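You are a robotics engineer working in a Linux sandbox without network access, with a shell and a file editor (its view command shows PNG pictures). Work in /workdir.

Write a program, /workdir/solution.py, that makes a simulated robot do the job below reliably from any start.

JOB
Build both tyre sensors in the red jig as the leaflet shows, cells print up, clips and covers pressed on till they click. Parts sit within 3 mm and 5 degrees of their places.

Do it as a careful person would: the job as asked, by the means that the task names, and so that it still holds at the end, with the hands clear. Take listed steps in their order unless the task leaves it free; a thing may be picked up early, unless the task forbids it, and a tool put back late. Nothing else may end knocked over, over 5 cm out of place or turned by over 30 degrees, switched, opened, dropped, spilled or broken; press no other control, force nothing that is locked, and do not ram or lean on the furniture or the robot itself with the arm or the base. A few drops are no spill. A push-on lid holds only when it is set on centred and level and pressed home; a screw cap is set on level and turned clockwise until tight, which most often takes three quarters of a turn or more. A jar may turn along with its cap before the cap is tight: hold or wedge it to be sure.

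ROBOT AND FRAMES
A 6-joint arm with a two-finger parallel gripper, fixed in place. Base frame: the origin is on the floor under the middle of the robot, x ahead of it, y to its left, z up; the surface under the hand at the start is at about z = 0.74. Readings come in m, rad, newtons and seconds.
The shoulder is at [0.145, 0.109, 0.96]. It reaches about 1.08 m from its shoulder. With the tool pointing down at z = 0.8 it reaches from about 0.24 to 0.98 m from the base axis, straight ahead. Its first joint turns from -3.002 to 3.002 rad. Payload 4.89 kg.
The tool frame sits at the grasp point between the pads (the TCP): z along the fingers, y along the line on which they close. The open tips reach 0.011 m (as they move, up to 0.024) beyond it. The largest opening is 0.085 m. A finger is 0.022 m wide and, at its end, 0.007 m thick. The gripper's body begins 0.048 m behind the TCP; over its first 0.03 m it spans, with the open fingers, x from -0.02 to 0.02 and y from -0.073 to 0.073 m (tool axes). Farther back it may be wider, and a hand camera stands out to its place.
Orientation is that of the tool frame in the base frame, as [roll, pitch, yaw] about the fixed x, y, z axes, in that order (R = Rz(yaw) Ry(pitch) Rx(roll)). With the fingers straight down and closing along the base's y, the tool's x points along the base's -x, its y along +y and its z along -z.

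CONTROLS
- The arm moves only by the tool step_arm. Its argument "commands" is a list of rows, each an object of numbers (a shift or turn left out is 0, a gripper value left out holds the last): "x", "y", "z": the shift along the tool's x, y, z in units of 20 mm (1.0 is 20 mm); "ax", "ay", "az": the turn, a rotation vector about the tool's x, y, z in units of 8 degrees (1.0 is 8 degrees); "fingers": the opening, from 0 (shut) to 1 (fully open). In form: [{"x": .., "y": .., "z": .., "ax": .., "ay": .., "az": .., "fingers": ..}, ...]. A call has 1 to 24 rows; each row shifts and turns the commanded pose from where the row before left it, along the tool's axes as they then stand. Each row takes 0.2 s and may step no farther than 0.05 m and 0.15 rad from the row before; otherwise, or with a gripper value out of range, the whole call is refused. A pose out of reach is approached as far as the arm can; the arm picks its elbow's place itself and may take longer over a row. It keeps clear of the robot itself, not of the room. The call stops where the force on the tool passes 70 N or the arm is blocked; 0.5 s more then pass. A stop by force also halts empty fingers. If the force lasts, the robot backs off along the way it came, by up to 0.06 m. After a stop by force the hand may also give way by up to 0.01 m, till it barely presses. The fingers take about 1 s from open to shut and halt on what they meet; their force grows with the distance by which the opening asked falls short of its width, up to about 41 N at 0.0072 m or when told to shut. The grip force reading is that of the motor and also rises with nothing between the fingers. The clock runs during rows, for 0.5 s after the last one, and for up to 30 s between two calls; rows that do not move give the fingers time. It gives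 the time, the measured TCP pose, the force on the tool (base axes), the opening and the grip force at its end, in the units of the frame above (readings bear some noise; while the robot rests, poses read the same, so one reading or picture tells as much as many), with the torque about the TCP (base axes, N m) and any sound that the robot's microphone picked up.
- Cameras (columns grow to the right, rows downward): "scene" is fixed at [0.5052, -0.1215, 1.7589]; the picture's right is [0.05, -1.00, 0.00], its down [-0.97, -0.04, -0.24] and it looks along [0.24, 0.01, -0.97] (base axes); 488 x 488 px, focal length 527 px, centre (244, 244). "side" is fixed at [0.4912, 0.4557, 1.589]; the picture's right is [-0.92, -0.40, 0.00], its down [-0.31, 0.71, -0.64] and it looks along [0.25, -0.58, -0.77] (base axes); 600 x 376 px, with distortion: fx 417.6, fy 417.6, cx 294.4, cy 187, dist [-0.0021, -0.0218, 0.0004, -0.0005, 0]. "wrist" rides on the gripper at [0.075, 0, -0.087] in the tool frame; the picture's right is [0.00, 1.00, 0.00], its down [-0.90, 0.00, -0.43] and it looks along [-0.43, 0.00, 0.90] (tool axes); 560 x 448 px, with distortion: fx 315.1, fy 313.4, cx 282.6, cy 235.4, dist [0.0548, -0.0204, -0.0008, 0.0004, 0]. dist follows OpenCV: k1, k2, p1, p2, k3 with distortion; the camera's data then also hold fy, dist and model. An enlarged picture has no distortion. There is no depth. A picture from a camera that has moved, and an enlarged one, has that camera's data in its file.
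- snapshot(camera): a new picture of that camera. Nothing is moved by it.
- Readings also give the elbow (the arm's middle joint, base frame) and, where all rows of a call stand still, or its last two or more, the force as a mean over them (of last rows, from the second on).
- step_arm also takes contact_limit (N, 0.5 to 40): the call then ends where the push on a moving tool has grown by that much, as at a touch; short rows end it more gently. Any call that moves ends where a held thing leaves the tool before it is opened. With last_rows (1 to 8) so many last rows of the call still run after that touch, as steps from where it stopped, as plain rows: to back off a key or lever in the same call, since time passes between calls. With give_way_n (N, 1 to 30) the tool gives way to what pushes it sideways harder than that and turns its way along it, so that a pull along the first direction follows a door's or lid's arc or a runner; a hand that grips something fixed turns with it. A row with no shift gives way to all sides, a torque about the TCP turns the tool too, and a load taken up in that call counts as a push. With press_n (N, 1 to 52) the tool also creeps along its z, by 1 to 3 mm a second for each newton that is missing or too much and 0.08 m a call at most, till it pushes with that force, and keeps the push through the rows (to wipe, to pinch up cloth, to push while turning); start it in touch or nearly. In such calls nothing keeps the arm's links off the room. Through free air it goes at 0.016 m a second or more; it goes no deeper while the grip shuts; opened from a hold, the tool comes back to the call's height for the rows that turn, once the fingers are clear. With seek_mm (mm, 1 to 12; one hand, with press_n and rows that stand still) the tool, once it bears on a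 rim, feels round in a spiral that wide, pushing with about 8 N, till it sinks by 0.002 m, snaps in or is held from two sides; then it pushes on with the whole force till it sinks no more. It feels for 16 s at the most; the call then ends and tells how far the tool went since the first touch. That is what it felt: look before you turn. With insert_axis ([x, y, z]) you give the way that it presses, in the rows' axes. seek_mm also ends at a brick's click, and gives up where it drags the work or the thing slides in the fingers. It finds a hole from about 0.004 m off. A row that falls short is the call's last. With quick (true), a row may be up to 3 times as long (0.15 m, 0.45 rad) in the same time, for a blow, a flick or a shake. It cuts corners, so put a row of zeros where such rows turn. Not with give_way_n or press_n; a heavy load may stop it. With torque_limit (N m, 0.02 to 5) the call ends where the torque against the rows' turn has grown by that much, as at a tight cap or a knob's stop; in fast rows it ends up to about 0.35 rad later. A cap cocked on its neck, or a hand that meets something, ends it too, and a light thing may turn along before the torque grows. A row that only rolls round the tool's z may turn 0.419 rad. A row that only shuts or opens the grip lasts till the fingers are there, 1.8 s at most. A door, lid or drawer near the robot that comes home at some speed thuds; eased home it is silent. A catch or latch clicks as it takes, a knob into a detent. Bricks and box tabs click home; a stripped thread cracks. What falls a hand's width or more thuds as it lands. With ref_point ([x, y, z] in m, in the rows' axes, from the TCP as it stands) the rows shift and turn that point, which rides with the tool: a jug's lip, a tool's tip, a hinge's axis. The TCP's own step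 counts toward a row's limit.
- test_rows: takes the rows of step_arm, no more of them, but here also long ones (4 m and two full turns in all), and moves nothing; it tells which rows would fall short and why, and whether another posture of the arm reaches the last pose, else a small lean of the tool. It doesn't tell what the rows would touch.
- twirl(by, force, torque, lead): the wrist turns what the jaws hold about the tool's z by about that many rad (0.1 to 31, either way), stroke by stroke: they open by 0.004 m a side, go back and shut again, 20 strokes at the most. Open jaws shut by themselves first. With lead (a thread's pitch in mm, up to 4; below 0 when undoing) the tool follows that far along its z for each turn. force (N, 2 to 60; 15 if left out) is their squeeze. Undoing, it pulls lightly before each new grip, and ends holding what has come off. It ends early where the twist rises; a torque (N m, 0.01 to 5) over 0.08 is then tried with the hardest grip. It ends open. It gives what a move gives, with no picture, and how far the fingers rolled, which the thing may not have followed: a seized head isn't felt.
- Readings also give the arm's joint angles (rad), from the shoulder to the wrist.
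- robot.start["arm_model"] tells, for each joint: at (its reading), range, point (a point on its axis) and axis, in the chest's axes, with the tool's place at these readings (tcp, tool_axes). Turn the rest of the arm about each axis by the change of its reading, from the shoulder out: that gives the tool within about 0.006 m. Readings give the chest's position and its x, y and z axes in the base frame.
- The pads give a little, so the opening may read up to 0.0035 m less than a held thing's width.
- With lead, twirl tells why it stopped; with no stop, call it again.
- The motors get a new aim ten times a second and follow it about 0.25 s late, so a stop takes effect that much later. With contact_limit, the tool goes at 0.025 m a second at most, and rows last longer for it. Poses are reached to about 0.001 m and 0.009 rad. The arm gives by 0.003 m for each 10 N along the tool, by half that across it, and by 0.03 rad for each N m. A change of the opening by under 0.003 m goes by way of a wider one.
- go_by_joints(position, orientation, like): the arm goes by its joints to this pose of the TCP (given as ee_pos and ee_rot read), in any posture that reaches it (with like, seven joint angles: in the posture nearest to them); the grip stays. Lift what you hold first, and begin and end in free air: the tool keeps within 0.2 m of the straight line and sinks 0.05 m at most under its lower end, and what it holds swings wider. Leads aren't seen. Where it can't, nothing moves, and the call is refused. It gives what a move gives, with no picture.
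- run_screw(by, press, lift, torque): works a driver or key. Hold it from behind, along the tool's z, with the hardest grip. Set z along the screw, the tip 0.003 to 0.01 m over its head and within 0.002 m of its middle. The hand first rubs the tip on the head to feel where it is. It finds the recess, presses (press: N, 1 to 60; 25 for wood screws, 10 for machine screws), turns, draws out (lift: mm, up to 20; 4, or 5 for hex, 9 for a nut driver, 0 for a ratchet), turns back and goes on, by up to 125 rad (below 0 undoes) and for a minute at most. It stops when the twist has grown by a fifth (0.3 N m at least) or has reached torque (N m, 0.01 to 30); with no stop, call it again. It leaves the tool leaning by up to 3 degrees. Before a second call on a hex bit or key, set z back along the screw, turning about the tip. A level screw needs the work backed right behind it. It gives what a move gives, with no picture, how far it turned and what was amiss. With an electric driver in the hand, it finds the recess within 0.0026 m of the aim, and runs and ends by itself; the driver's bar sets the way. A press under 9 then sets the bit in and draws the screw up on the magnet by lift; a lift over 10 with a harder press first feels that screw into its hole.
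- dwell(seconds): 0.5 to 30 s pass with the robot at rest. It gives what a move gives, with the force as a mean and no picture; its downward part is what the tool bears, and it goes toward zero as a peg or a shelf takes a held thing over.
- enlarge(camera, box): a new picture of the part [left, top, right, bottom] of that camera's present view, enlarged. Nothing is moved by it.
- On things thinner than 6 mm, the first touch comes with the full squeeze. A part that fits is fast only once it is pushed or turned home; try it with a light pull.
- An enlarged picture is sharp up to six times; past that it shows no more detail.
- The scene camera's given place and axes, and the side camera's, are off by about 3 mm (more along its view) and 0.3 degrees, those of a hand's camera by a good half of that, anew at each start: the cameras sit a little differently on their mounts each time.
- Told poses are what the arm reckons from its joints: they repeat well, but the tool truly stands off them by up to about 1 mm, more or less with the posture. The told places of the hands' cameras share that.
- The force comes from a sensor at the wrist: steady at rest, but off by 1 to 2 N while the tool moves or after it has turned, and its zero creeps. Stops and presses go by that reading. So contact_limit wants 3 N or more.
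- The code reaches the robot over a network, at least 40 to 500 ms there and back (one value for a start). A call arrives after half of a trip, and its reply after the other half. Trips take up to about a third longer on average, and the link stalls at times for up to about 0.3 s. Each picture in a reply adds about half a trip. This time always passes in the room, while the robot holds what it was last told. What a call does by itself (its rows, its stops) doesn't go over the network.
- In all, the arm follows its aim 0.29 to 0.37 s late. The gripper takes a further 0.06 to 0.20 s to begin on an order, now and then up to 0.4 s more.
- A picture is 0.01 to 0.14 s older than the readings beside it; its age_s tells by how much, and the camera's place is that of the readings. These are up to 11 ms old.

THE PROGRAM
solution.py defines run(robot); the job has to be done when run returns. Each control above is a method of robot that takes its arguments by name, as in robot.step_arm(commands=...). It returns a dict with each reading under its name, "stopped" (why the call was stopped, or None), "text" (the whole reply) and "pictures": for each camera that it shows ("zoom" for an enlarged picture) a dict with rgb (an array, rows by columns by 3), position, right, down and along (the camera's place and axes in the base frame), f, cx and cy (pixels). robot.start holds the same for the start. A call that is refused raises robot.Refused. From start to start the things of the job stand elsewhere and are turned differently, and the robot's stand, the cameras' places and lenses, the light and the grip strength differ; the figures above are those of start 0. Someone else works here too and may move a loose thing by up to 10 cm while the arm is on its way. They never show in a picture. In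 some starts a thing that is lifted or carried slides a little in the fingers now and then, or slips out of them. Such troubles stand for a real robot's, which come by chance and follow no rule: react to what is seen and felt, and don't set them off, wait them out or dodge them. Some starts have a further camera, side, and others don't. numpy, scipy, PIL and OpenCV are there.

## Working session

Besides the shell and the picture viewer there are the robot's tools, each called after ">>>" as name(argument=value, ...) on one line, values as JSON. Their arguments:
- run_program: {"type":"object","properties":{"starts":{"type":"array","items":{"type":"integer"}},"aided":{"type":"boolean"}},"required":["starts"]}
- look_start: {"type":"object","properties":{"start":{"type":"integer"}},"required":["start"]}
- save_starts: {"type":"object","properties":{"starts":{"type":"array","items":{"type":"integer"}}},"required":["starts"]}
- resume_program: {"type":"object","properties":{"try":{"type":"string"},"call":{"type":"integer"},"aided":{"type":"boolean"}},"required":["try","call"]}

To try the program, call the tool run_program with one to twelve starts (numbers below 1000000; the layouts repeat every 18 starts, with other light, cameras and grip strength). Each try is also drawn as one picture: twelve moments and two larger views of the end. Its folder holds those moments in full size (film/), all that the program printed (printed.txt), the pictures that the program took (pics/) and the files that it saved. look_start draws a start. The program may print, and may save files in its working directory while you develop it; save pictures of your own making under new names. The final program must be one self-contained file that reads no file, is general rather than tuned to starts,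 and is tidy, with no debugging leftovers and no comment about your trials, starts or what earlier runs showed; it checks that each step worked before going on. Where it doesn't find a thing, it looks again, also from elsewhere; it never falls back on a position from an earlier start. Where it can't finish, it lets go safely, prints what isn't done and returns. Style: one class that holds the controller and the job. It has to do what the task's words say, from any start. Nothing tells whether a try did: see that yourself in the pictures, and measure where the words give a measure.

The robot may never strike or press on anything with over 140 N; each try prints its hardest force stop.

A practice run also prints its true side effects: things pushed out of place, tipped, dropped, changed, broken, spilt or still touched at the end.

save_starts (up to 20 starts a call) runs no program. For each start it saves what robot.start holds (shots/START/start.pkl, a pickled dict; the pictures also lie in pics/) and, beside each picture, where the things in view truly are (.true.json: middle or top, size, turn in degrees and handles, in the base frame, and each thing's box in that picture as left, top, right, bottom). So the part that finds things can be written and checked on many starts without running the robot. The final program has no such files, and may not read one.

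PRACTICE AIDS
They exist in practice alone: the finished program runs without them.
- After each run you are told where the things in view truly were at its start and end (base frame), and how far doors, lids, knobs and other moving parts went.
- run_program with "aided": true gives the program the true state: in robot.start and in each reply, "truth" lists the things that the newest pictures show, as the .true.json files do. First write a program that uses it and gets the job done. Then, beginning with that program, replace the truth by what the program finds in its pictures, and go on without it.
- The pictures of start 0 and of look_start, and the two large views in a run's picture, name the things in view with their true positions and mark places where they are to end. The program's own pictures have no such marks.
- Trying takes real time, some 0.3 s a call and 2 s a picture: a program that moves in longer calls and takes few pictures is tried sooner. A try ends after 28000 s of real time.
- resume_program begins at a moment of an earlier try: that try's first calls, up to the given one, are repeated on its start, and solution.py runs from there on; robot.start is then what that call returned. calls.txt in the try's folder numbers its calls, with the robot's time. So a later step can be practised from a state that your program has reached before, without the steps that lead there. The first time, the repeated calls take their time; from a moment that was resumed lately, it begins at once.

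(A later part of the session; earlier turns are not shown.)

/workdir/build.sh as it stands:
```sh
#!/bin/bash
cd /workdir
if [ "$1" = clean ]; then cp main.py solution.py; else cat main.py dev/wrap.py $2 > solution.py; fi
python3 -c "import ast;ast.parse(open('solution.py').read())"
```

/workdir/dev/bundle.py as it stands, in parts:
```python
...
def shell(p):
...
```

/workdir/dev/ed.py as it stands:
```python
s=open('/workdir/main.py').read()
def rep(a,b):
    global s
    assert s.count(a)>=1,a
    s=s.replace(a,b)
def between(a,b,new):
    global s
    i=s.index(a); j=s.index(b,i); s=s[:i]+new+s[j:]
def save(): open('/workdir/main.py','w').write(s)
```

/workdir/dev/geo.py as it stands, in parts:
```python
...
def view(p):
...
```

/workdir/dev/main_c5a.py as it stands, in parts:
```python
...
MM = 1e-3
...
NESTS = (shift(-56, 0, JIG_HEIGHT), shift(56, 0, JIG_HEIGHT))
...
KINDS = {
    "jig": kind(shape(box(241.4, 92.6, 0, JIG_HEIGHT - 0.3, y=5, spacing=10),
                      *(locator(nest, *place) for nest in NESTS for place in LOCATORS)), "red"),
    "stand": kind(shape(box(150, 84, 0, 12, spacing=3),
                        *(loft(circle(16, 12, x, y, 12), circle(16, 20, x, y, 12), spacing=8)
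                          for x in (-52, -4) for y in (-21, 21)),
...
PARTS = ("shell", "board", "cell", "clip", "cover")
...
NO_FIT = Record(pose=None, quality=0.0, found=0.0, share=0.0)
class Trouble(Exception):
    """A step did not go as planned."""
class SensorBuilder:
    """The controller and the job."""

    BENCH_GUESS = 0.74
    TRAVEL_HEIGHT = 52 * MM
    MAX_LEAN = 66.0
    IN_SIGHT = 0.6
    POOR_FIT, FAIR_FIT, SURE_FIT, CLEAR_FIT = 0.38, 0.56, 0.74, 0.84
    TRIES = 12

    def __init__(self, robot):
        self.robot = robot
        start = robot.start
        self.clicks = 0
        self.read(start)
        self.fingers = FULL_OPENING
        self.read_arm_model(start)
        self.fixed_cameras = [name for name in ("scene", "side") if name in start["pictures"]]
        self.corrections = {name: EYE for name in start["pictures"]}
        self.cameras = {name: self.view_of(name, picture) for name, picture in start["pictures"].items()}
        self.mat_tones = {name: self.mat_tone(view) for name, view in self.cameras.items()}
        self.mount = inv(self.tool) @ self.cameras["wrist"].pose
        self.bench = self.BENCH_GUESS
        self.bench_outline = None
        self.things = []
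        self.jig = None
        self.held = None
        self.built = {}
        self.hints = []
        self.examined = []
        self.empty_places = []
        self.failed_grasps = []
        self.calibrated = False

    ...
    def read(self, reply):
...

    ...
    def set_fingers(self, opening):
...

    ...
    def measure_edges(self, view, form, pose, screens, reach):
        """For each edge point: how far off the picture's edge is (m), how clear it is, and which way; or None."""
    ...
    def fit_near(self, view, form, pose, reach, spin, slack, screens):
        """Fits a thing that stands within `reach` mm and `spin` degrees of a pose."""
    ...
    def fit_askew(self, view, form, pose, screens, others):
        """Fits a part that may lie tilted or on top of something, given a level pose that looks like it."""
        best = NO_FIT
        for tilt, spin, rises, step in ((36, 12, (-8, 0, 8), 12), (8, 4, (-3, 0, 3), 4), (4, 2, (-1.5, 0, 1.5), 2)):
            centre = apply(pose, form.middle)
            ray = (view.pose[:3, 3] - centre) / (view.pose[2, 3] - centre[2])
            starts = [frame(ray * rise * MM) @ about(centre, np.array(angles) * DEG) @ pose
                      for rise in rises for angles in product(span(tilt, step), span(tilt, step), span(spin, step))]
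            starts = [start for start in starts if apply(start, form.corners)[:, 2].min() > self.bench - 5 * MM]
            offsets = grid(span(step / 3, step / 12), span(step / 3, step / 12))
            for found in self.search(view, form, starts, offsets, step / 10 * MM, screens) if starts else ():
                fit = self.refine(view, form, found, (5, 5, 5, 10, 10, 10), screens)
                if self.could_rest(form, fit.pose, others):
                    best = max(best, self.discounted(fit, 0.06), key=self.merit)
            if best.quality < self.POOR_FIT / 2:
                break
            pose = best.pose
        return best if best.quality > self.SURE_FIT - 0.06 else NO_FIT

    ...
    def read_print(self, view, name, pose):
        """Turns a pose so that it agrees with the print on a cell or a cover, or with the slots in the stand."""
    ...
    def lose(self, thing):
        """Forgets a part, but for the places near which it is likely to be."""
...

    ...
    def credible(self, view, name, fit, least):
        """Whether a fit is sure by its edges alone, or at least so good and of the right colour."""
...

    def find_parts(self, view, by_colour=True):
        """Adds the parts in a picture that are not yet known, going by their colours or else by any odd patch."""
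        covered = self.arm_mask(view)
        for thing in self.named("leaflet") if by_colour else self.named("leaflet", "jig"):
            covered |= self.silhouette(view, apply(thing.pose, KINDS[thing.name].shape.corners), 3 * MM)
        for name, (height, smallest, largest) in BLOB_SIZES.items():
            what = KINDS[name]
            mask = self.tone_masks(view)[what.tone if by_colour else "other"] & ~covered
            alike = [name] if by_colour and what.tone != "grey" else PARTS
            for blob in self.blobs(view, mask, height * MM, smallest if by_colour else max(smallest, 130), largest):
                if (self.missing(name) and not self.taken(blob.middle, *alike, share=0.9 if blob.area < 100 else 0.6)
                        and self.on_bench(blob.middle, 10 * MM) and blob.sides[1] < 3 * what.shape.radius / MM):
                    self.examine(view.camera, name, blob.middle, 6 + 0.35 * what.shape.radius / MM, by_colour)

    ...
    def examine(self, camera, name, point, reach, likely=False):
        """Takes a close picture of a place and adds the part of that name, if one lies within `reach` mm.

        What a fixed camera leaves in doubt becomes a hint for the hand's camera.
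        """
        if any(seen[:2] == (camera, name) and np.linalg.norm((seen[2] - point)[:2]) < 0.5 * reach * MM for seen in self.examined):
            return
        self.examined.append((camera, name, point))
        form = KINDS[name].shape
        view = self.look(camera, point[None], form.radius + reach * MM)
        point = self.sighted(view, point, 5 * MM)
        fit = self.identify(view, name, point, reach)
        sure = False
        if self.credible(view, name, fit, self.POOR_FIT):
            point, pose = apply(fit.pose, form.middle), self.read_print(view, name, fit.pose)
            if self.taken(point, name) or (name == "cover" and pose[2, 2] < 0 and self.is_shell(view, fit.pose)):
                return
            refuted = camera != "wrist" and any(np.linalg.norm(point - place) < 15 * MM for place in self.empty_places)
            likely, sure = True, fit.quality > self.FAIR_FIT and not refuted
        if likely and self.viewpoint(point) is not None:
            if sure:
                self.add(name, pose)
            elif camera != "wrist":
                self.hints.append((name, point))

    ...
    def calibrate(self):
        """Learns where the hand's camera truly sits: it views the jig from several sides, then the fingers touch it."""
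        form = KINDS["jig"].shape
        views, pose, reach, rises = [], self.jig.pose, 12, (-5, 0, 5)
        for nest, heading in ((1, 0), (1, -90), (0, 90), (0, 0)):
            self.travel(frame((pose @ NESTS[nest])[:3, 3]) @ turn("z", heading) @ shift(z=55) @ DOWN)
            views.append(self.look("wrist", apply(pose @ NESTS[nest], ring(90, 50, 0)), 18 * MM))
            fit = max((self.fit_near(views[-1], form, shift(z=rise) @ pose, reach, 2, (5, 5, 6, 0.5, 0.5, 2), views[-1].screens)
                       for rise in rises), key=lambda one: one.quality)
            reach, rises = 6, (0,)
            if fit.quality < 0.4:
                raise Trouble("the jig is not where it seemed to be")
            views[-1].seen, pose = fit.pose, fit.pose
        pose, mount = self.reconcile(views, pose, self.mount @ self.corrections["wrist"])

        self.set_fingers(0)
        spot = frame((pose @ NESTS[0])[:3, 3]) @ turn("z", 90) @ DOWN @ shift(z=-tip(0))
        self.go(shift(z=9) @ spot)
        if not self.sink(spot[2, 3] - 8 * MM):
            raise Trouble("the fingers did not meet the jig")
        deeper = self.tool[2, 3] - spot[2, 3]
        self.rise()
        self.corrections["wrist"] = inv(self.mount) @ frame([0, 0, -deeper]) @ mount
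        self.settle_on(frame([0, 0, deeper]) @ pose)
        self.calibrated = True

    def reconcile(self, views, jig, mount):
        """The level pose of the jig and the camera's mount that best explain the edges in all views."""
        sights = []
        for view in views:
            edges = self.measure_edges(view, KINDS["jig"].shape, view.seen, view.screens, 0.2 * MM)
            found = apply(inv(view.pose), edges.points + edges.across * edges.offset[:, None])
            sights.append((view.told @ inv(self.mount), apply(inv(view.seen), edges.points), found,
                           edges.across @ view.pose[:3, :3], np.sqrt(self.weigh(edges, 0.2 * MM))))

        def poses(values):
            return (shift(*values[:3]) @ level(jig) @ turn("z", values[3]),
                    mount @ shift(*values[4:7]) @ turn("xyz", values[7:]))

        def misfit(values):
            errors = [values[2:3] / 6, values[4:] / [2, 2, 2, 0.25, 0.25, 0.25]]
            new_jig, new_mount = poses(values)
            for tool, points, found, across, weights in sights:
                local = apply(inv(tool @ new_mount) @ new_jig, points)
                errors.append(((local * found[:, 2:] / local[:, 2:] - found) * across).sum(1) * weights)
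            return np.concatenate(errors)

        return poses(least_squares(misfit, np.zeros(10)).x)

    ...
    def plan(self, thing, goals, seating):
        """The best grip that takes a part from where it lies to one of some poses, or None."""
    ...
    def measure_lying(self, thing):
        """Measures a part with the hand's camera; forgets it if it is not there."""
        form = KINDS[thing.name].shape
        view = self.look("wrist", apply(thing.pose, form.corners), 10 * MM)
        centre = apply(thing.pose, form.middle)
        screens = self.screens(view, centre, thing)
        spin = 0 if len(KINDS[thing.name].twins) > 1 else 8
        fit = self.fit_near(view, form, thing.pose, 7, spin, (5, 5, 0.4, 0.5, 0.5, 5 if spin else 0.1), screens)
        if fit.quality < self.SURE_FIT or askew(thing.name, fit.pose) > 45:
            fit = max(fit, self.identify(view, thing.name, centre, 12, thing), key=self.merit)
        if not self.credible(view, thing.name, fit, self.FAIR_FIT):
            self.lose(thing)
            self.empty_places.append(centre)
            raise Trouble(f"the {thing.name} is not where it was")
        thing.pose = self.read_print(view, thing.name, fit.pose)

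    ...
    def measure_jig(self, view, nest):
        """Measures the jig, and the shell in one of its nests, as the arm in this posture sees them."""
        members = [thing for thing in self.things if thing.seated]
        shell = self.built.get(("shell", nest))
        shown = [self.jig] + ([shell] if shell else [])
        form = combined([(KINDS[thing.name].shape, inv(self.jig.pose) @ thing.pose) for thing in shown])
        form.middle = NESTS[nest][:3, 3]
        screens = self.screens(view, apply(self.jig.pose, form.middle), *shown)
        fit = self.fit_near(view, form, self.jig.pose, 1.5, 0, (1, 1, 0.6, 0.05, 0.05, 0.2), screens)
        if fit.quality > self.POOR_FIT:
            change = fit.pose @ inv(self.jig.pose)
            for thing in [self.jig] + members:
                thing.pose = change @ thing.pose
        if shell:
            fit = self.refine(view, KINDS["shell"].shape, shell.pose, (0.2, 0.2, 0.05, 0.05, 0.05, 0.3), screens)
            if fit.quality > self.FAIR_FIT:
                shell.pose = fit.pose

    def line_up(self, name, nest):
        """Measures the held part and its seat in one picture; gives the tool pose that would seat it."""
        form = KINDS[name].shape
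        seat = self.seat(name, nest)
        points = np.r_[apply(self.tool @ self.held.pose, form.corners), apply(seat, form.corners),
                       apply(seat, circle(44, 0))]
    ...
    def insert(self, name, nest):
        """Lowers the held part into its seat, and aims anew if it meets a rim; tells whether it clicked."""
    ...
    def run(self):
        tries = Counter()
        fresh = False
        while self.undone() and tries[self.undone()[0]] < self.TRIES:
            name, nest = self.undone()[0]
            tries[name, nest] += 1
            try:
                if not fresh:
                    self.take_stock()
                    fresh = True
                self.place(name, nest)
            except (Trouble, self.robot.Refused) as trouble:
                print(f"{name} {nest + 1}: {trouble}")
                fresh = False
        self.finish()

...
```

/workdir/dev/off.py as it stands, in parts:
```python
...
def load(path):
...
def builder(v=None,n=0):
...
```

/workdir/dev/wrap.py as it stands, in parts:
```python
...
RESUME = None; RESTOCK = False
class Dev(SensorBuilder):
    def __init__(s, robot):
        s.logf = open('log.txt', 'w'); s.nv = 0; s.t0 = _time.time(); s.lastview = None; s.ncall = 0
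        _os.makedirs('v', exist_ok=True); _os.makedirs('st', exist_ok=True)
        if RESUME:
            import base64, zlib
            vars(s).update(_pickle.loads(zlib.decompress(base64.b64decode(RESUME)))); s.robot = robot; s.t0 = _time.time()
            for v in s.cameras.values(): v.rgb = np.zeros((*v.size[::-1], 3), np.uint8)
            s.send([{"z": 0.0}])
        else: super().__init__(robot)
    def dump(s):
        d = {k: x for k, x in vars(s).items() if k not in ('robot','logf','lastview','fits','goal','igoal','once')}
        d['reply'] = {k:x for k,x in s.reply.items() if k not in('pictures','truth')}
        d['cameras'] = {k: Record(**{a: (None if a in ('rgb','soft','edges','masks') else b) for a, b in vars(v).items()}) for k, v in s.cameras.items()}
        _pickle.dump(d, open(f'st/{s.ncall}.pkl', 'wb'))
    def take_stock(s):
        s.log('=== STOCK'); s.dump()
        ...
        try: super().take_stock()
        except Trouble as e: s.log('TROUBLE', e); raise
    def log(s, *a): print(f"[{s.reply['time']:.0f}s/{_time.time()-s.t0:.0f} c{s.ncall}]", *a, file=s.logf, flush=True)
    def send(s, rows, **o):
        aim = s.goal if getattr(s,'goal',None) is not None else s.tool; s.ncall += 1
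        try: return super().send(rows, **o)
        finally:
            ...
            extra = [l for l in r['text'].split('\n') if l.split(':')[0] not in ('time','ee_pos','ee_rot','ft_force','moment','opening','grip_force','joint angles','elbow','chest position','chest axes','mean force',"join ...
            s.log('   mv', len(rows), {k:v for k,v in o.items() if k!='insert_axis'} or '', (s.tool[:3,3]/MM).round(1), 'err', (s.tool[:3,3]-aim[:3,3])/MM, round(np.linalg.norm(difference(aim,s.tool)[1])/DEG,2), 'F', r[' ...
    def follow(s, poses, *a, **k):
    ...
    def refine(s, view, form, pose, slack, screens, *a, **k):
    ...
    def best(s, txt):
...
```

```bash
cd /workdir && grep -h -E "TROUBLE" runs/01[6-9]*/log.txt runs/02*/log.txt | sed -E 's/^\[[^]]*\] //' | sort | uniq -c | sort -rn; ls runs/019_start9; tail -30 runs/019_start9/printed.txt
```

```text
     19 TROUBLE the clip left the fingers
     19 TROUBLE the cell left the fingers
     19 TROUBLE the board left the fingers
     12 TROUBLE the shell left the fingers
     12 TROUBLE no board was found
      9 TROUBLE the cell is out of reach
      6 TROUBLE the cover left the fingers
      5 TROUBLE the cell is not where it was
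      4 TROUBLE the shell is not where it was
      4 TROUBLE the fingers missed the cell
      3 TROUBLE the fingers missed the shell
      2 TROUBLE the fingers met something on the way to the board
      2 TROUBLE no way to grip the clip
      2 TROUBLE no way to grip the cell
      2 TROUBLE no way to grip the board
      1 TROUBLE the fingers missed the cover
      1 TROUBLE the fingers missed the clip
      1 TROUBLE the fingers met something on the way to the clip
      1 TROUBLE the cover is not where it was
      1 TROUBLE the cover does not sit right
calls.txt
film
film.png
log.txt
pics
printed.txt
solution.py
st
v
Both sensors are built.
```

```bash
cd /workdir && grep -n -E "does not sit right|missed the cover|is not where it was|missed the shell" runs/01[6-9]*/log.txt runs/02*/log.txt | cut -c1-150
```

```text
runs/016_start1/log.txt:78:[118s/173 c53] TROUBLE the fingers missed the shell
runs/016_start3/log.txt:362:[403s/463 c242] TROUBLE the cover does not sit right
runs/017_start8/log.txt:54:[70s/105 c44] TROUBLE the fingers missed the shell
runs/018_start7/log.txt:80:[103s/137 c53] TROUBLE the shell is not where it was
runs/019_start14/log.txt:83:[98s/160 c64] TROUBLE the shell is not where it was
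runs/020_start18/log.txt:444:[708s/930 c322] TROUBLE the cell is not where it was
runs/020_start18/log.txt:492:[849s/1140 c366] TROUBLE the cell is not where it was
runs/020_start18/log.txt:578:[1062s/1457 c469] TROUBLE the cell is not where it was
runs/020_start18/log.txt:716:[1366s/1888 c641] TROUBLE the cell is not where it was
runs/020_start22/log.txt:50:[66s/96 c30] TROUBLE the shell is not where it was
runs/020_start28/log.txt:565:[819s/1145 c393] TROUBLE the cover is not where it was
runs/023_start20/log.txt:92:[157s/230 c62] TROUBLE the fingers missed the shell
runs/023_start20/log.txt:701:[1201s/1485 c526] TROUBLE the fingers missed the cover
runs/023_start21/log.txt:102:[164s/249 c80] TROUBLE the shell is not where it was
runs/023_start24/log.txt:536:[717s/970 c374] TROUBLE the cell is not where it was
```

```bash
cd /workdir && cat dev/off.py && cat dev/tid2.py && sed -n 520,545p runs/023_start24/log.txt | cut -c1-200
```

```text
import sys, pickle, glob; sys.path.insert(0,'/workdir')
from main import *
import main
np.set_printoptions(precision=2, suppress=True, linewidth=200)
def load(path):
    v=Record(**pickle.load(open(path,'rb'))); v.soft=cv2.GaussianBlur(np.sqrt(v.rgb.astype(np.float32)/255),(0,0),0.9); v.edges=None; v.masks=None; return v
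class Fake:
    def __init__(s,n): s.start=pickle.load(open(f'/workdir/shots/{n}/start.pkl','rb'))
def builder(v=None,n=0):
    b=SensorBuilder(Fake(n))
    if v is not None:
        for k,x in pickle.loads(v.state).items(): setattr(b,k,x)
    return b
def P(T): return f"{(T[:3,3]/MM).round(2)}{Rotation.from_matrix(T[:3,:3]).as_euler('xyz',degrees=True).round(2)}"
def overlay(b,v,items,path,scale=2):
    im=cv2.resize(v.rgb,None,fx=scale,fy=scale,interpolation=cv2.INTER_CUBIC)
    for i,(form,pose) in enumerate(items):
        for u in b.seen_edges(v,form,pose,v.screens)[1]:
            cv2.circle(im,tuple(int(k) for k in np.round(((u+.5)*scale-.5)*8)),6,[(0,255,255),(255,255,0),(255,0,255)][i%3],-1,cv2.LINE_AA,3)
    cv2.imwrite(path,im[...,::-1])
import warnings; warnings.filterwarnings('ignore')
from off import *
import time
def case(run,k,n,name,reach,point=None,own=False):
    v=load(f'/workdir/runs/{run}_start{k}/v/{n:03d}.pkl'); b=builder(v,k); t=time.time(); th=None
    if point is None: point=b.sighted(v,b.on_level(v,v.size/2,b.bench+.015),5*MM)
    if own: th=min(b.loose(name),key=lambda t:np.linalg.norm(middle_of(t)-point)); point=middle_of(th)
    f=b.identify(v,name,np.array(point),reach,th)
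    print(k,n,name,round(f.quality,2),P(f.pose) if f.pose is not None else None,'cred',f.pose is not None and b.credible(v,name,f,b.FAIR_FIT),round(time.time()-t,1))
if __name__=='__main__':
  case('020',28,107,'cell',50,[.800,-.044,.761])
  for n in (108,110): case('020',28,n,'cell',12,own=True)
  case('020',28,174,'cover',12,own=True)
  case('020',33,179,'board',12,own=True)
  case('020',18,162,'cell',50,[.850,-.044,.761])
  for n in (163,164,326): case('020',18,n,'cell',12,own=True)
  case('020',18,77,'shell',12,own=True)
  case('019',10,28,'board',12,own=True)
  case('017',12,36,'clip',12,own=True)
[686s/907 c354] add clip [ 556.2 -233.1  743.7][  0.  -25.  119.7]
[686s/913 c355] identify cover scene v104 q[0.93, 0.93, 0.48, 0.47] [686.6  69.6 739.6][ 0.3 -0.  69.3]
[686s/913 c355] add cover [686.6  69.6 739.6][  -0.3    0.  -110.7]
[686s/917 c356] identify cell scene v105 q[0.45, 0.42, 0.35, 0.35] [ 764.9 -269.3  751.2][ 0.  -0.  -0.2]
[686s/917 c356] coverage cell 0.32
[686s/917 c356] print scene 105 0.157 True
[686s/932 c371] identify cell side v120 q[0.63, 0.51, 0.5, 0.49] [ 798.4 -183.   756.7][-0.1  0.1 -0.2]
[686s/932 c371] coverage cell 0.54
[686s/932 c371] print side 120 0.0 False
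[686s/932 c371] add cell [ 798.4 -183.   761.7][179.9   0.1  -0.2]
[686s/932 c371] === PLACE cell 1
[686s/947 c371] plan cell drop 0.0 REGRASP [ 660.  -180.2  744.8][179.9   0.1 179.8] w 24.5 tip [-0.   0.   1.7][0. 2. 0.] spare 3 cost 15.6 t 14.6
[713s/956 c372]    mv 2  [ 329.4 -321.5  990.8] err [-0.6 -0.4 -0.1] 0.13 F [-0.2, -0.3, -1.4] op 44.9 
[717s/959 c373]    mv 16  [ 799.3 -184.3  813. ] err [ 0.11 -0.92 -1.25] 0.47 F [-0.6, -0.1, -1.2] op 44.9 
[717s/970 c374] identify cell wrist v121 q[0.6, 0.59, 0.55, 0.54] [ 795.5 -180.8  756.7][ 0.   0.  -0.2]
[717s/970 c374] lying cell None [ 798.4 -183.   761.7][179.9   0.1  -0.2] moved [-0.  0. -0.][ 0. -0.  0.]
[717s/970 c374] TROUBLE the cell is not where it was
[717s/970 c374] === STOCK
[728s/976 c375]    mv 1  [ 799.4 -184.4  814.8] err [-0.5   0.22  0.43] 0.02 F [-0.2, 0.6, -1.8] op 44.9 
[730s/978 c376]    mv 2  [ 799.4 -184.4  814.9] err [0.  0.  0.1] 0.11 F [-0.3, 0.2, -1.8] op 84.7 
[734s/980 c377]    mv 16  [ 330.5 -322.9  988.1] err [ 0.53 -0.95 -1.63] 0.41 F [-0.1, -0.9, -1.5] op 84.7 
[734s/984 c379] identify stand scene v123 q[0.91, 0.64, 0.42] [ 704.4 -361.3  739.6][  0.1   0.3 -67.6]
[734s/984 c379] add stand [ 704.4 -361.3  739.6][  0.1   0.3 -67.6]
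[734s/984 c379] add leaflet [ 989.9 -113.4  739.7][0.  0.  2.2]
[734s/989 c380] identify clip scene v124 q[0.93, 0.93, 0.45, 0.45] [ 556.2 -233.1  743.7][  0.  -25.  119.7]
[734s/989 c380] add clip [ 556.2 -233.1  743.7][  0.  -25.  119.7]
```

```bash
cd /workdir && for f in runs/02[03]*/log.txt; do grep -B2 -A1 -E "print .* False" $f | grep -E "identify cell|lying cell|print|CHECK" | sed -E 's/^\[[^]]* c/c/' | cut -c1-110 | sed "s|^|$(echo $f | cut -c6-16) |"; done | grep -B1 -A1 False | grep -v '^--' | head -90
```

```text
020_start18 c361] identify cell wrist v198 q[0.86, 0.84, 0.84, 0.83] [892.1 -58.7 772.4][-43.2  -1.7  18. ]
020_start18 c361] print wrist 198 0.001 False
020_start18 c361] lying cell None [890.9 -55.5 776. ][136.8  -1.7  18. ] moved [ 0.03 -0.35 10.24][17.49 51.47 89.62]
020_start28 c240] identify cell wrist v110 q[0.64, 0.63, 0.6, 0.57] [790.4 -52.7 771. ][ 3.4 24.6 12.6]
020_start28 c240] print wrist 110 0.0 False
020_start28 c240] lying cell None [792.5 -52.5 775.5][-176.6   24.6   12.6] moved [-8.25  4.49 24.27][-24.46  57.25  19.06
020_start28 c487] identify cell scene v205 q[0.77, 0.43, 0.39, 0.31] [ 902.2 -173.4  739.4][-0.  -0.1 -0. ]
020_start28 c487] print scene 205 0.0 False
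020_start28 c490] print wrist 206 0.0 False
020_start28 c490] lying cell v206 q[0.93] [ 901.9 -173.2  744.4][179.9  -0.3  -0. ] moved [-0.26 -0.21 -0.08][-0.1   0.13 
023_start19 c191] identify cell scene v64 q[0.48, 0.37, 0.36, 0.34] [929.8 659.6 739.6][ 0.1  0.  -0. ]
023_start19 c191] print scene 64 0.0 False
023_start19 c196] identify cell scene v69 q[0.33, 0.3, 0.27, 0.24] [1174.3  458.1  739.6][ 0.  -0.   0.1]
023_start19 c205] identify cell side v78 q[0.55, 0.53, 0.47, 0.47] [799.3  30.5 756.6][-0.  -0.  -0.1]
023_start19 c205] print side 78 0.0 False
023_start19 c210] identify cell side v83 q[0.5, 0.45, 0.42, 0.42] [ 930.8 -169.6  739.6][0.  0.1 0. ]
023_start20 c204] identify cell wrist v96 q[np.float64(0.58), 0.57, 0.57, 0.57] [848.9  80.3 755.5][ 0.  -0.1  0.1]
023_start20 c204] print wrist 96 0.0 False
023_start23 c344] identify cell wrist v121 q[0.6, 0.56, 0.56, 0.54] [ 798.2 -132.7  757. ][ 0.  -0.1  0.1]
023_start23 c344] print wrist 121 0.0 False
023_start23 c347] identify cell wrist v123 q[0.5, 0.49, 0.49, 0.48] [802.9 -34.9 767.4][ 0. -0. -0.]
023_start23 c347] print wrist 123 0.0 False
023_start24 c338] identify cell scene v99 q[0.67, 0.35, 0.34, 0.3] [ 727.5 -222.4  739.8][-0.2 -0.1 -0.2]
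023_start24 c338] print scene 99 0.0 False
023_start24 c341] identify cell wrist v100 q[0.83, 0.8, 0.8, 0.79] [ 728.  -223.   739.7][0.1 0.1 0.2]
023_start24 c341] print wrist 100 0.0 False
023_start24 c341] lying cell None [ 728.1 -223.1  744.8][179.8  -0.2  -0.2] moved [ 0.68  0.65 -0.02][-0.01  0.09  0.  ]
023_start24 c371] identify cell side v120 q[0.63, 0.51, 0.5, 0.49] [ 798.4 -183.   756.7][-0.1  0.1 -0.2]
023_start24 c371] print side 120 0.0 False
023_start24 c395] identify cell side v139 q[0.43, 0.39, 0.38, 0.33] [ 779.9 -294.4  739.7][-0. -0.  0.]
023_start24 c395] print side 139 0.003 False
023_start24 c398] identify cell side v142 q[0.45, 0.43, 0.41, 0.41] [ 799.  -168.7  756.7][-0.  -0.   0.1]
023_start24 c411] identify cell wrist v154 q[0.54, 0.52, 0.51, 0.51] [ 802.7 -182.   756.7][ 0.  -0.  -0.4]
023_start24 c411] print wrist 154 0.0 False
023_start25 c196] identify cell scene v101 q[0.52, 0.51, 0.47, 0.38] [1122.2 -743.4  739.4][-0.   0.  -0.1]
023_start25 c196] print scene 101 0.0 False
023_start25 c199] identify cell scene v104 q[0.67, 0.5, 0.41, 0.36] [ 816.1 -104.8  751.4][-0.1  0.   0.1]
```

```bash
cd /workdir && python3 - <<'P'
import sys; sys.path.insert(0,'dev')
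from ed import *
import ed
rep("POOR_FIT, FAIR_FIT, SURE_FIT, CLEAR_FIT = 0.38, 0.56, 0.74, 0.84","POOR_FIT, FAIR_FIT, GOOD_FIT, SURE_FIT, CLEAR_FIT = 0.38, 0.56, 0.68, 0.74, 0.84")
rep("return best if best.quality > self.SURE_FIT - 0.06 else NO_FIT","return best if best.quality > self.GOOD_FIT else NO_FIT")
rep('''    def find_parts(self, view, by_colour=True):''','''    def convincing(self, view, name, fit):
        """Whether a fit is good enough to act on; a cell that shows no print may be a shell's pocket, and needs more."""
        blank = name == "cell" and fit.pose is not None and self.read_print(view, name, fit.pose)[2, 2] < -0.7
        return self.credible(view, name, fit, self.GOOD_FIT if blank else self.FAIR_FIT)

    def find_parts(self, view, by_colour=True):''')
rep("likely, sure = True, fit.quality > self.FAIR_FIT and not refuted","likely, sure = True, self.convincing(view, name, fit) and not refuted")
rep("if not self.credible(view, thing.name, fit, self.FAIR_FIT):","if not self.convincing(view, thing.name, fit):")
rep('''        self.set_fingers(0)
        if not -4.5 < self.opening''','''        self.set_fingers(plan.grip.width - self.SQUEEZE)
        if not -4.5 < self.opening''')
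rep('''    MAX_LEAN = 66.0
''','''    MAX_LEAN = 66.0
    SQUEEZE = 12.0
''')
rep('''            edges = self.measure_edges(view, KINDS["jig"].shape, view.seen, view.screens, 0.2 * MM)
''','''            edges = self.measure_edges(view, KINDS["jig"].shape, view.seen, view.screens, 0.2 * MM)
            if edges is None:
                raise Trouble("the jig is out of sight")
''')
rep('''            except (Trouble, self.robot.Refused) as trouble:
                print(f"{name} {nest + 1}: {trouble}")''','''            except self.setbacks as trouble:
                print(f"{name} {nest + 1}: {trouble}")''')
rep('''        except (Trouble, self.robot.Refused) as trouble:
            print(f"While''','''        except self.setbacks as trouble:
            print(f"While''')
rep('''        self.robot = robot
        start = robot.start
''','''        self.robot = robot
        self.setbacks = (Trouble, robot.Refused, ArithmeticError, LookupError, StopIteration, ValueError, cv2.error)
        start = robot.start
''')
ed.save()
P
grep -n "grip_force" runs/019_start9/calls.txt | head -3; head -c 1500 runs/019_start9/calls.txt; grep -n "Refused" dev/*.py | head
```

```text
1 0.2 s enlarge
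2 0.6 s enlarge
3 1.8 s enlarge
4 3.3 s enlarge
5 7.7 s enlarge
6 10.2 s enlarge
7 12.6 s enlarge
8 14.6 s enlarge
9 16.0 s enlarge
10 17.7 s enlarge
11 18.1 s enlarge
12 19.7 s enlarge
13 21.4 s enlarge
14 21.8 s enlarge
15 25.1 s enlarge
16 25.5 s enlarge
17 25.9 s enlarge
18 26.3 s enlarge
19 26.6 s enlarge
20 27.0 s enlarge
21 27.4 s enlarge
22 27.8 s enlarge
23 30.1 s enlarge
24 32.7 s enlarge
25 33.1 s enlarge
26 35.6 s enlarge
27 40.2 s step_arm
28 40.5 s enlarge
29 44.6 s step_arm
30 44.8 s enlarge
31 50.7 s step_arm
32 51.7 s step_arm
33 51.9 s enlarge
34 55.8 s step_arm
35 56.0 s enlarge
36 58.7 s step_arm
37 62.1 s step_arm
38 64.2 s step_arm
39 65.8 s step_arm
40 69.1 s step_arm
41 71.8 s step_arm
42 72.0 s enlarge
43 75.3 s step_arm
44 76.3 s step_arm
45 77.5 s step_arm
46 79.1 s step_arm
47 80.5 s step_arm
48 82.6 s step_arm
49 84.2 s step_arm
50 86.0 s step_arm
51 88.3 s step_arm
52 88.6 s enlarge
53 90.2 s step_arm
54 91.8 s step_arm
55 92.0 s enlarge
56 94.5 s step_arm
57 95.8 s step_arm
58 97.5 s step_arm
59 99.3 s step_arm
60 99.5 s enlarge
61 103.3 s step_arm
62 106.4 s step_arm
63 106.6 s enlarge
64 110.8 s step_arm
65 111.8 s step_arm
66 113.0 s step_arm
67 114.7 s step_arm
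68 116.1 s step_arm
69 118.1 s step_arm
70 119.7 s step_arm
71 121.5 s step_arm
72 125.2 s step_arm
73 125.4 s enlarge
74 127.0 s step_arm
75 128.7 s step_arm
76 128.9 s enlarge
77 130.8 s step_arm
78 132.2 s step_arm
79 133.8 s step_arm
80 135.2 s step_arm
81 136.8 s dev/main_c2.py:1371:                except (Trouble, self.robot.Refused) as trouble:
dev/main_c2.py:1386:        except (Trouble, self.robot.Refused) as trouble:
dev/main_c3.py:1502:            except (Trouble, self.robot.Refused) as trouble:
dev/main_c3.py:1511:        except (Trouble, self.robot.Refused) as trouble:
dev/main_c4a.py:1589:            except (Trouble, self.robot.Refused) as trouble:
dev/main_c4a.py:1598:        except (Trouble, self.robot.Refused) as trouble:
dev/main_c5a.py:1592:            except (Trouble, self.robot.Refused) as trouble:
dev/main_c5a.py:1601:        except (Trouble, self.robot.Refused) as trouble:
```

```bash
cd /workdir && sed -i "s/('robot','logf','lastview','fits','goal','igoal','once')/('robot','setbacks','logf','lastview','fits','goal','igoal','once')/; s/        try: return super().place(name, nest)\n//" dev/wrap.py && python3 - <<'P'
s=open('/workdir/dev/wrap.py').read()
s=s.replace("        except Trouble as e: s.log('TROUBLE', e); raise\n","        except Trouble as e: s.log('TROUBLE', e); raise\n        except Exception: s.log('TROUBLE Error', _tb.format_exc()); raise\n")
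s=s.replace("'op', round(s.opening,1),","'op', round(s.opening,1), 'g', r['grip_force'],")
s=s.replace("vars(s).update(_pickle.loads(zlib.decompress(base64.b64decode(RESUME)))); s.robot = robot;","vars(s).update(_pickle.loads(zlib.decompress(base64.b64decode(RESUME)))); s.robot = robot; s.setbacks = (Trouble, robot.Refused);")
open('/workdir/dev/wrap.py','w').write(s)
P
cat > dev/tempty.py <<'P'
import warnings; warnings.filterwarnings('ignore')
from off import *
import re
for run,k in (('019',9),('019',13),('019',15),('023',20),('018',1)):
    log=open(f'/workdir/runs/{run}_start{k}/log.txt').read()
    for m in list(re.finditer(r'CHECK shell (\d) True v(\d+)',log))[:1]:
        pass
    for n in range(10,22):
        v=load(f'/workdir/runs/{run}_start{k}/v/{n:03d}.pkl')
        if v.camera!='wrist': continue
        b=builder(v,k)
        if b.built or b.held: continue
        for nest in (0,1):
            seat=b.jig.pose@NESTS[nest]
            f0=b.fit_near(v,KINDS['jig'].shape,b.jig.pose,12,2,(5,5,6,.5,.5,2),v.screens)
            if f0.quality<.5: continue
            f=b.refine(v,KINDS['shell'].shape,f0.pose@NESTS[nest],(0.2,0.2,0.05,0.05,0.05,0.3),v.screens)
            if f.share>.5: print(k,n,nest,round(f0.quality,2),round(f.quality,2),round(f.share,2))
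P
cd dev && python3 tempty.py
```

```text
Traceback (most recent call last):
  File "/workdir/dev/tempty.py", line 11, in <module>
    b=builder(v,k)
  File "/workdir/dev/off.py", line 10, in builder
    b=SensorBuilder(Fake(n))
  File "/workdir/main.py", line 368, in __init__
    self.setbacks = (Trouble, robot.Refused, ArithmeticError, LookupError, StopIteration, ValueError, cv2.error)
                              ^^^^^^^^^^^^^
AttributeError: 'Fake' object has no attribute 'Refused'
```

```bash
cd /workdir && sed -i "s/^class Fake:/class Fake:\n    Refused=KeyError/" dev/off.py && cd dev && python3 tempty.py
```

```text
15 15 1 0.88 0.09 0.97
15 16 1 0.97 0.08 1.0
15 17 0 0.96 0.11 1.0
15 18 0 0.86 0.07 0.97
20 17 1 0.79 0.08 0.97
20 18 1 0.7 0.05 1.0
20 19 0 0.9 0.06 1.0
20 20 0 0.82 0.06 0.98
```

```bash
cd /workdir && python3 - <<'P'
import sys; sys.path.insert(0,'dev')
from ed import *
import ed
rep('''            if fit.quality > self.FAIR_FIT:
                shell.pose = fit.pose
''','''            if fit.quality > self.FAIR_FIT:
                shell.pose = fit.pose
            elif fit.quality < self.POOR_FIT / 2 and fit.share > self.IN_SIGHT / 2:
                for name in PARTS[::-1]:
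                    if (name, nest) in self.built:
                        self.lose(self.built[name, nest])
                raise Trouble("the shell has left its nest")
''')
ed.save()
P
./build.sh dev
```

```text
(no output)
```

>>> run_program(starts=[100,101,102,103,104,105,106,107])

```text
start 100: the program ran to its end; ended at 482 s after 282 calls; force stops 0; side effects: none; picture: runs/024_start100/film.png
truly, at the start (base frame, m): sensor shell middle [0.571, 0.079, 0.752], turned 140.0 degrees; radio board middle [0.865, -0.271, 0.764], turned -108.0 degrees; button cell middle [0.88, -0.225, 0.762], turned -108.0 degrees; sensor shell middle [0.739, 0.129, 0.752], turned -150.0 degrees; radio board middle [0.905, -0.284, 0.764], turned -108.0 degrees; button cell middle [0.92, -0.238, 0.762], turned -108.0 degrees; contact clip middle [0.854, -0.484, 0.742], turned -146.0 degrees; snap cover middle [0.632, -0.091, 0.746], turned -113.0 degrees; contact clip middle [0.747, -0.279, 0.742], turned 58.0 degrees; snap cover middle [0.883, 0.045, 0.746], turned -10.0 degrees
truly, at the end (base frame, m): sensor shell middle [0.824, -0.156, 0.764], turned -90.0 degrees; radio board middle [0.801, -0.062, 0.761], turned -90.0 degrees; button cell middle [0.8, -0.024, 0.759], turned -170.0 degrees; sensor shell middle [0.824, -0.044, 0.764], turned -90.0 degrees; radio board middle [0.799, -0.173, 0.761], turned -89.0 degrees; button cell middle [0.8, -0.134, 0.759], turned -170.0 degrees; contact clip middle [0.8, -0.144, 0.76], turned -91.0 degrees; snap cover middle [0.8, -0.156, 0.763], turned -90.0 degrees; contact clip middle [0.8, -0.033, 0.76], turned -89.0 degrees; snap cover middle [0.8, -0.044, 0.763], turned -90.0 degrees
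Both sensors are built.

start 101: the program ran to its end; ended at 435 s after 277 calls; force stops 0; side effects: none; picture: runs/024_start101/film.png
truly, at the start (base frame, m): sensor shell middle [0.935, 0.187, 0.752], turned 7.0 degrees; radio board middle [0.773, -0.323, 0.764], turned -109.0 degrees; button cell middle [0.789, -0.278, 0.762], turned -109.0 degrees; sensor shell middle [0.627, 0.229, 0.752], turned -6.0 degrees; radio board middle [0.812, -0.337, 0.764], turned -109.0 degrees; button cell middle [0.828, -0.292, 0.762], turned -109.0 degrees; contact clip middle [0.697, -0.096, 0.742], turned -155.0 degrees; snap cover middle [0.7, 0.077, 0.746], turned 1.0 degrees; contact clip middle [0.904, -0.235, 0.742], turned -62.0 degrees; snap cover middle [0.603, -0.102, 0.746], turned -20.0 degrees
truly, at the end (base frame, m): sensor shell middle [0.824, -0.044, 0.764], turned -90.0 degrees; radio board middle [0.799, -0.061, 0.761], turned -90.0 degrees; button cell middle [0.8, -0.022, 0.759], turned -171.0 degrees; sensor shell middle [0.824, -0.156, 0.764], turned -90.0 degrees; radio board middle [0.801, -0.173, 0.761], turned -90.0 degrees; button cell middle [0.801, -0.135, 0.759], turned -172.0 degrees; contact clip middle [0.8, -0.032, 0.76], turned -90.0 degrees; snap cover middle [0.8, -0.044, 0.763], turned -90.0 degrees; contact clip middle [0.801, -0.145, 0.76], turned -91.0 degrees; snap cover middle [0.8, -0.156, 0.763], turned -90.0 degrees
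Both sensors are built.

start 102: the program ran to its end; ended at 660 s after 343 calls; force stops 0; side effects: none; picture: runs/024_start102/film.png
truly, at the start (base frame, m): sensor shell middle [0.903, 0.134, 0.752], turned -117.0 degrees; radio board middle [0.841, -0.324, 0.764], turned -75.0 degrees; button cell middle [0.829, -0.277, 0.762], turned -75.0 degrees; sensor shell middle [0.607, 0.177, 0.752], turned 75.0 degrees; radio board middle [0.882, -0.313, 0.764], turned -75.0 degrees; button cell middle [0.87, -0.267, 0.762], turned -75.0 degrees; contact clip middle [0.708, -0.258, 0.742], turned -20.0 degrees; snap cover middle [0.67, -0.123, 0.746], turned 46.0 degrees; contact clip middle [0.746, -0.222, 0.751], turned -31.0 degrees; snap cover middle [0.759, 0.314, 0.746], turned 74.0 degrees
truly, at the end (base frame, m): sensor shell middle [0.823, -0.044, 0.764], turned -89.0 degrees; radio board middle [0.799, -0.174, 0.761], turned -90.0 degrees; button cell middle [0.8, -0.135, 0.759], turned -135.0 degrees; sensor shell middle [0.823, -0.156, 0.764], turned -90.0 degrees; radio board middle [0.8, -0.062, 0.761], turned -88.0 degrees; button cell middle [0.8, -0.023, 0.759], turned -135.0 degrees; contact clip middle [0.799, -0.032, 0.76], turned -89.0 degrees; snap cover middle [0.8, -0.044, 0.763], turned -89.0 degrees; contact clip middle [0.799, -0.144, 0.76], turned -90.0 degrees; snap cover middle [0.799, -0.156, 0.763], turned -90.0 degrees
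board 1: the board does not go into its seat
Both sensors are built.

start 103: the program ran to its end; ended at 542 s after 262 calls; force stops 0; side effects: none; picture: runs/024_start103/film.png
truly, at the start (base frame, m): sensor shell middle [0.565, -0.076, 0.752], turned -161.0 degrees; radio board middle [0.8, -0.322, 0.764], turned -60.0 degrees; button cell middle [0.775, -0.28, 0.762], turned -60.0 degrees; sensor shell middle [0.856, -0.098, 0.752], turned 55.0 degrees; radio board middle [0.836, -0.301, 0.764], turned -60.0 degrees; button cell middle [0.812, -0.259, 0.762], turned -60.0 degrees; contact clip middle [0.662, -0.179, 0.742], turned -75.0 degrees; snap cover middle [0.836, 0.147, 0.746], turned -160.0 degrees; contact clip middle [0.679, -0.374, 0.742], turned 154.0 degrees; snap cover middle [0.588, 0.199, 0.746], turned 160.0 degrees
truly, at the end (base frame, m): sensor shell middle [0.774, -0.156, 0.764], turned -90.0 degrees; radio board middle [0.751, -0.173, 0.761], turned -90.0 degrees; button cell middle [0.75, -0.135, 0.759], turned -119.0 degrees; sensor shell middle [0.773, -0.044, 0.764], turned -90.0 degrees; radio board middle [0.75, -0.06, 0.761], turned -90.0 degrees; button cell middle [0.749, -0.022, 0.759], turned -118.0 degrees; contact clip middle [0.749, -0.032, 0.76], turned -89.0 degrees; snap cover middle [0.749, -0.044, 0.763], turned -90.0 degrees; contact clip middle [0.75, -0.145, 0.76], turned -89.0 degrees; snap cover middle [0.75, -0.156, 0.763], turned -90.0 degrees
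Both sensors are built.

start 104: the program ran to its end; ended at 432 s after 258 calls; force stops 0; side effects: none; picture: runs/024_start104/film.png
truly, at the start (base frame, m): sensor shell middle [0.665, -0.089, 0.752], turned 17.0 degrees; radio board middle [0.77, -0.34, 0.764], turned -95.0 degrees; button cell middle [0.773, -0.292, 0.762], turned -95.0 degrees; sensor shell middle [0.823, 0.304, 0.752], turned -8.0 degrees; radio board middle [0.812, -0.343, 0.764], turned -95.0 degrees; button cell middle [0.815, -0.296, 0.762], turned -95.0 degrees; contact clip middle [0.67, -0.317, 0.742], turned -77.0 degrees; snap cover middle [0.8, 0.133, 0.746], turned 24.0 degrees; contact clip middle [0.719, -0.286, 0.742], turned 140.0 degrees; snap cover middle [0.665, 0.086, 0.746], turned -96.0 degrees; small parts stand middle [0.79, -0.346, 0.75], turned -95.0 degrees
truly, at the end (base frame, m): sensor shell middle [0.824, -0.044, 0.764], turned -89.0 degrees; radio board middle [0.8, -0.062, 0.761], turned -89.0 degrees; button cell middle [0.801, -0.023, 0.759], turned -153.0 degrees; sensor shell middle [0.824, -0.156, 0.764], turned -90.0 degrees; radio board middle [0.801, -0.174, 0.761], turned -90.0 degrees; button cell middle [0.8, -0.135, 0.759], turned -153.0 degrees; contact clip middle [0.8, -0.145, 0.76], turned -90.0 degrees; snap cover middle [0.8, -0.156, 0.763], turned -90.0 degrees; contact clip middle [0.8, -0.033, 0.76], turned -91.0 degrees; snap cover middle [0.8, -0.044, 0.763], turned -89.0 degrees
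Both sensors are built.

start 105: the program ran to its end; ended at 463 s after 272 calls; force stops 0; side effects: none; picture: runs/024_start105/film.png
truly, at the start (base frame, m): sensor shell middle [0.904, 0.313, 0.752], turned -43.0 degrees; radio board middle [0.849, -0.334, 0.764], turned -100.0 degrees; button cell middle [0.857, -0.287, 0.762], turned -100.0 degrees; sensor shell middle [0.66, 0.222, 0.752], turned -114.0 degrees; radio board middle [0.89, -0.342, 0.764], turned -100.0 degrees; button cell middle [0.899, -0.295, 0.762], turned -100.0 degrees; contact clip middle [0.789, -0.359, 0.742], turned -127.0 degrees; snap cover middle [0.687, -0.073, 0.746], turned 41.0 degrees; contact clip middle [0.579, -0.405, 0.742], turned -66.0 degrees; snap cover middle [0.612, 0.044, 0.746], turned -115.0 degrees
truly, at the end (base frame, m): sensor shell middle [0.824, -0.157, 0.764], turned -91.0 degrees; radio board middle [0.8, -0.06, 0.761], turned -90.0 degrees; button cell middle [0.8, -0.022, 0.759], turned -159.0 degrees; sensor shell middle [0.824, -0.044, 0.764], turned -90.0 degrees; radio board middle [0.799, -0.173, 0.761], turned -91.0 degrees; button cell middle [0.799, -0.135, 0.759], turned -161.0 degrees; contact clip middle [0.8, -0.032, 0.76], turned -90.0 degrees; snap cover middle [0.8, -0.044, 0.763], turned -90.0 degrees; contact clip middle [0.799, -0.144, 0.76], turned -90.0 degrees; snap cover middle [0.8, -0.156, 0.763], turned -91.0 degrees
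Both sensors are built.

start 106: the program ran to its end; ended at 426 s after 264 calls; force stops 0; side effects: none; picture: runs/024_start106/film.png
truly, at the start (base frame, m): sensor shell middle [0.564, -0.261, 0.752], turned -138.0 degrees; radio board middle [0.75, -0.424, 0.764], turned -94.0 degrees; button cell middle [0.754, -0.376, 0.762], turned -94.0 degrees; sensor shell middle [0.961, 0.037, 0.752], turned -54.0 degrees; radio board middle [0.792, -0.427, 0.764], turned -94.0 degrees; button cell middle [0.795, -0.379, 0.762], turned -94.0 degrees; contact clip middle [0.829, -0.207, 0.742], turned 92.0 degrees; snap cover middle [0.761, -0.009, 0.746], turned -26.0 degrees; contact clip middle [0.734, -0.57, 0.742], turned -144.0 degrees; snap cover middle [0.746, 0.138, 0.746], turned -84.0 degrees
truly, at the end (base frame, m): sensor shell middle [0.774, -0.144, 0.764], turned -90.0 degrees; radio board middle [0.751, -0.161, 0.761], turned -91.0 degrees; button cell middle [0.751, -0.123, 0.759], turned -153.0 degrees; sensor shell middle [0.774, -0.257, 0.764], turned -90.0 degrees; radio board middle [0.75, -0.275, 0.761], turned -90.0 degrees; button cell middle [0.75, -0.236, 0.759], turned -154.0 degrees; contact clip middle [0.75, -0.132, 0.76], turned -90.0 degrees; snap cover middle [0.75, -0.144, 0.763], turned -90.0 degrees; snap cover middle [0.75, -0.256, 0.763], turned -90.0 degrees
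Both sensors are built.

start 107: the program ran to its end; ended at 566 s after 287 calls; force stops 0; side effects: none; picture: runs/024_start107/film.png
truly, at the start (base frame, m): sensor shell middle [0.791, 0.329, 0.752], turned -126.0 degrees; radio board middle [0.704, -0.259, 0.764], turned -52.0 degrees; button cell middle [0.674, -0.222, 0.762], turned -52.0 degrees; sensor shell middle [1.019, 0.274, 0.752], turned 66.0 degrees; radio board middle [0.737, -0.234, 0.764], turned -52.0 degrees; button cell middle [0.707, -0.196, 0.762], turned -52.0 degrees; contact clip middle [0.761, -0.071, 0.742], turned -28.0 degrees; snap cover middle [0.953, 0.029, 0.746], turned -132.0 degrees; contact clip middle [0.853, -0.211, 0.742], turned 69.0 degrees; snap cover middle [0.839, 0.219, 0.746], turned 151.0 degrees
truly, at the end (base frame, m): sensor shell middle [0.874, -0.056, 0.764], turned -89.0 degrees; radio board middle [0.85, -0.074, 0.761], turned -90.0 degrees; button cell middle [0.85, -0.035, 0.759], turned -114.0 degrees; sensor shell middle [0.874, 0.055, 0.764], turned -90.0 degrees; radio board middle [0.851, 0.038, 0.761], turned -90.0 degrees; button cell middle [0.85, 0.077, 0.759], turned -114.0 degrees; contact clip middle [0.85, 0.067, 0.76], turned -90.0 degrees; snap cover middle [0.85, 0.055, 0.763], turned -90.0 degrees; contact clip middle [0.85, -0.045, 0.76], turned -90.0 degrees; snap cover middle [0.85, -0.057, 0.763], turned -89.0 degrees
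Both sensors are built.
```

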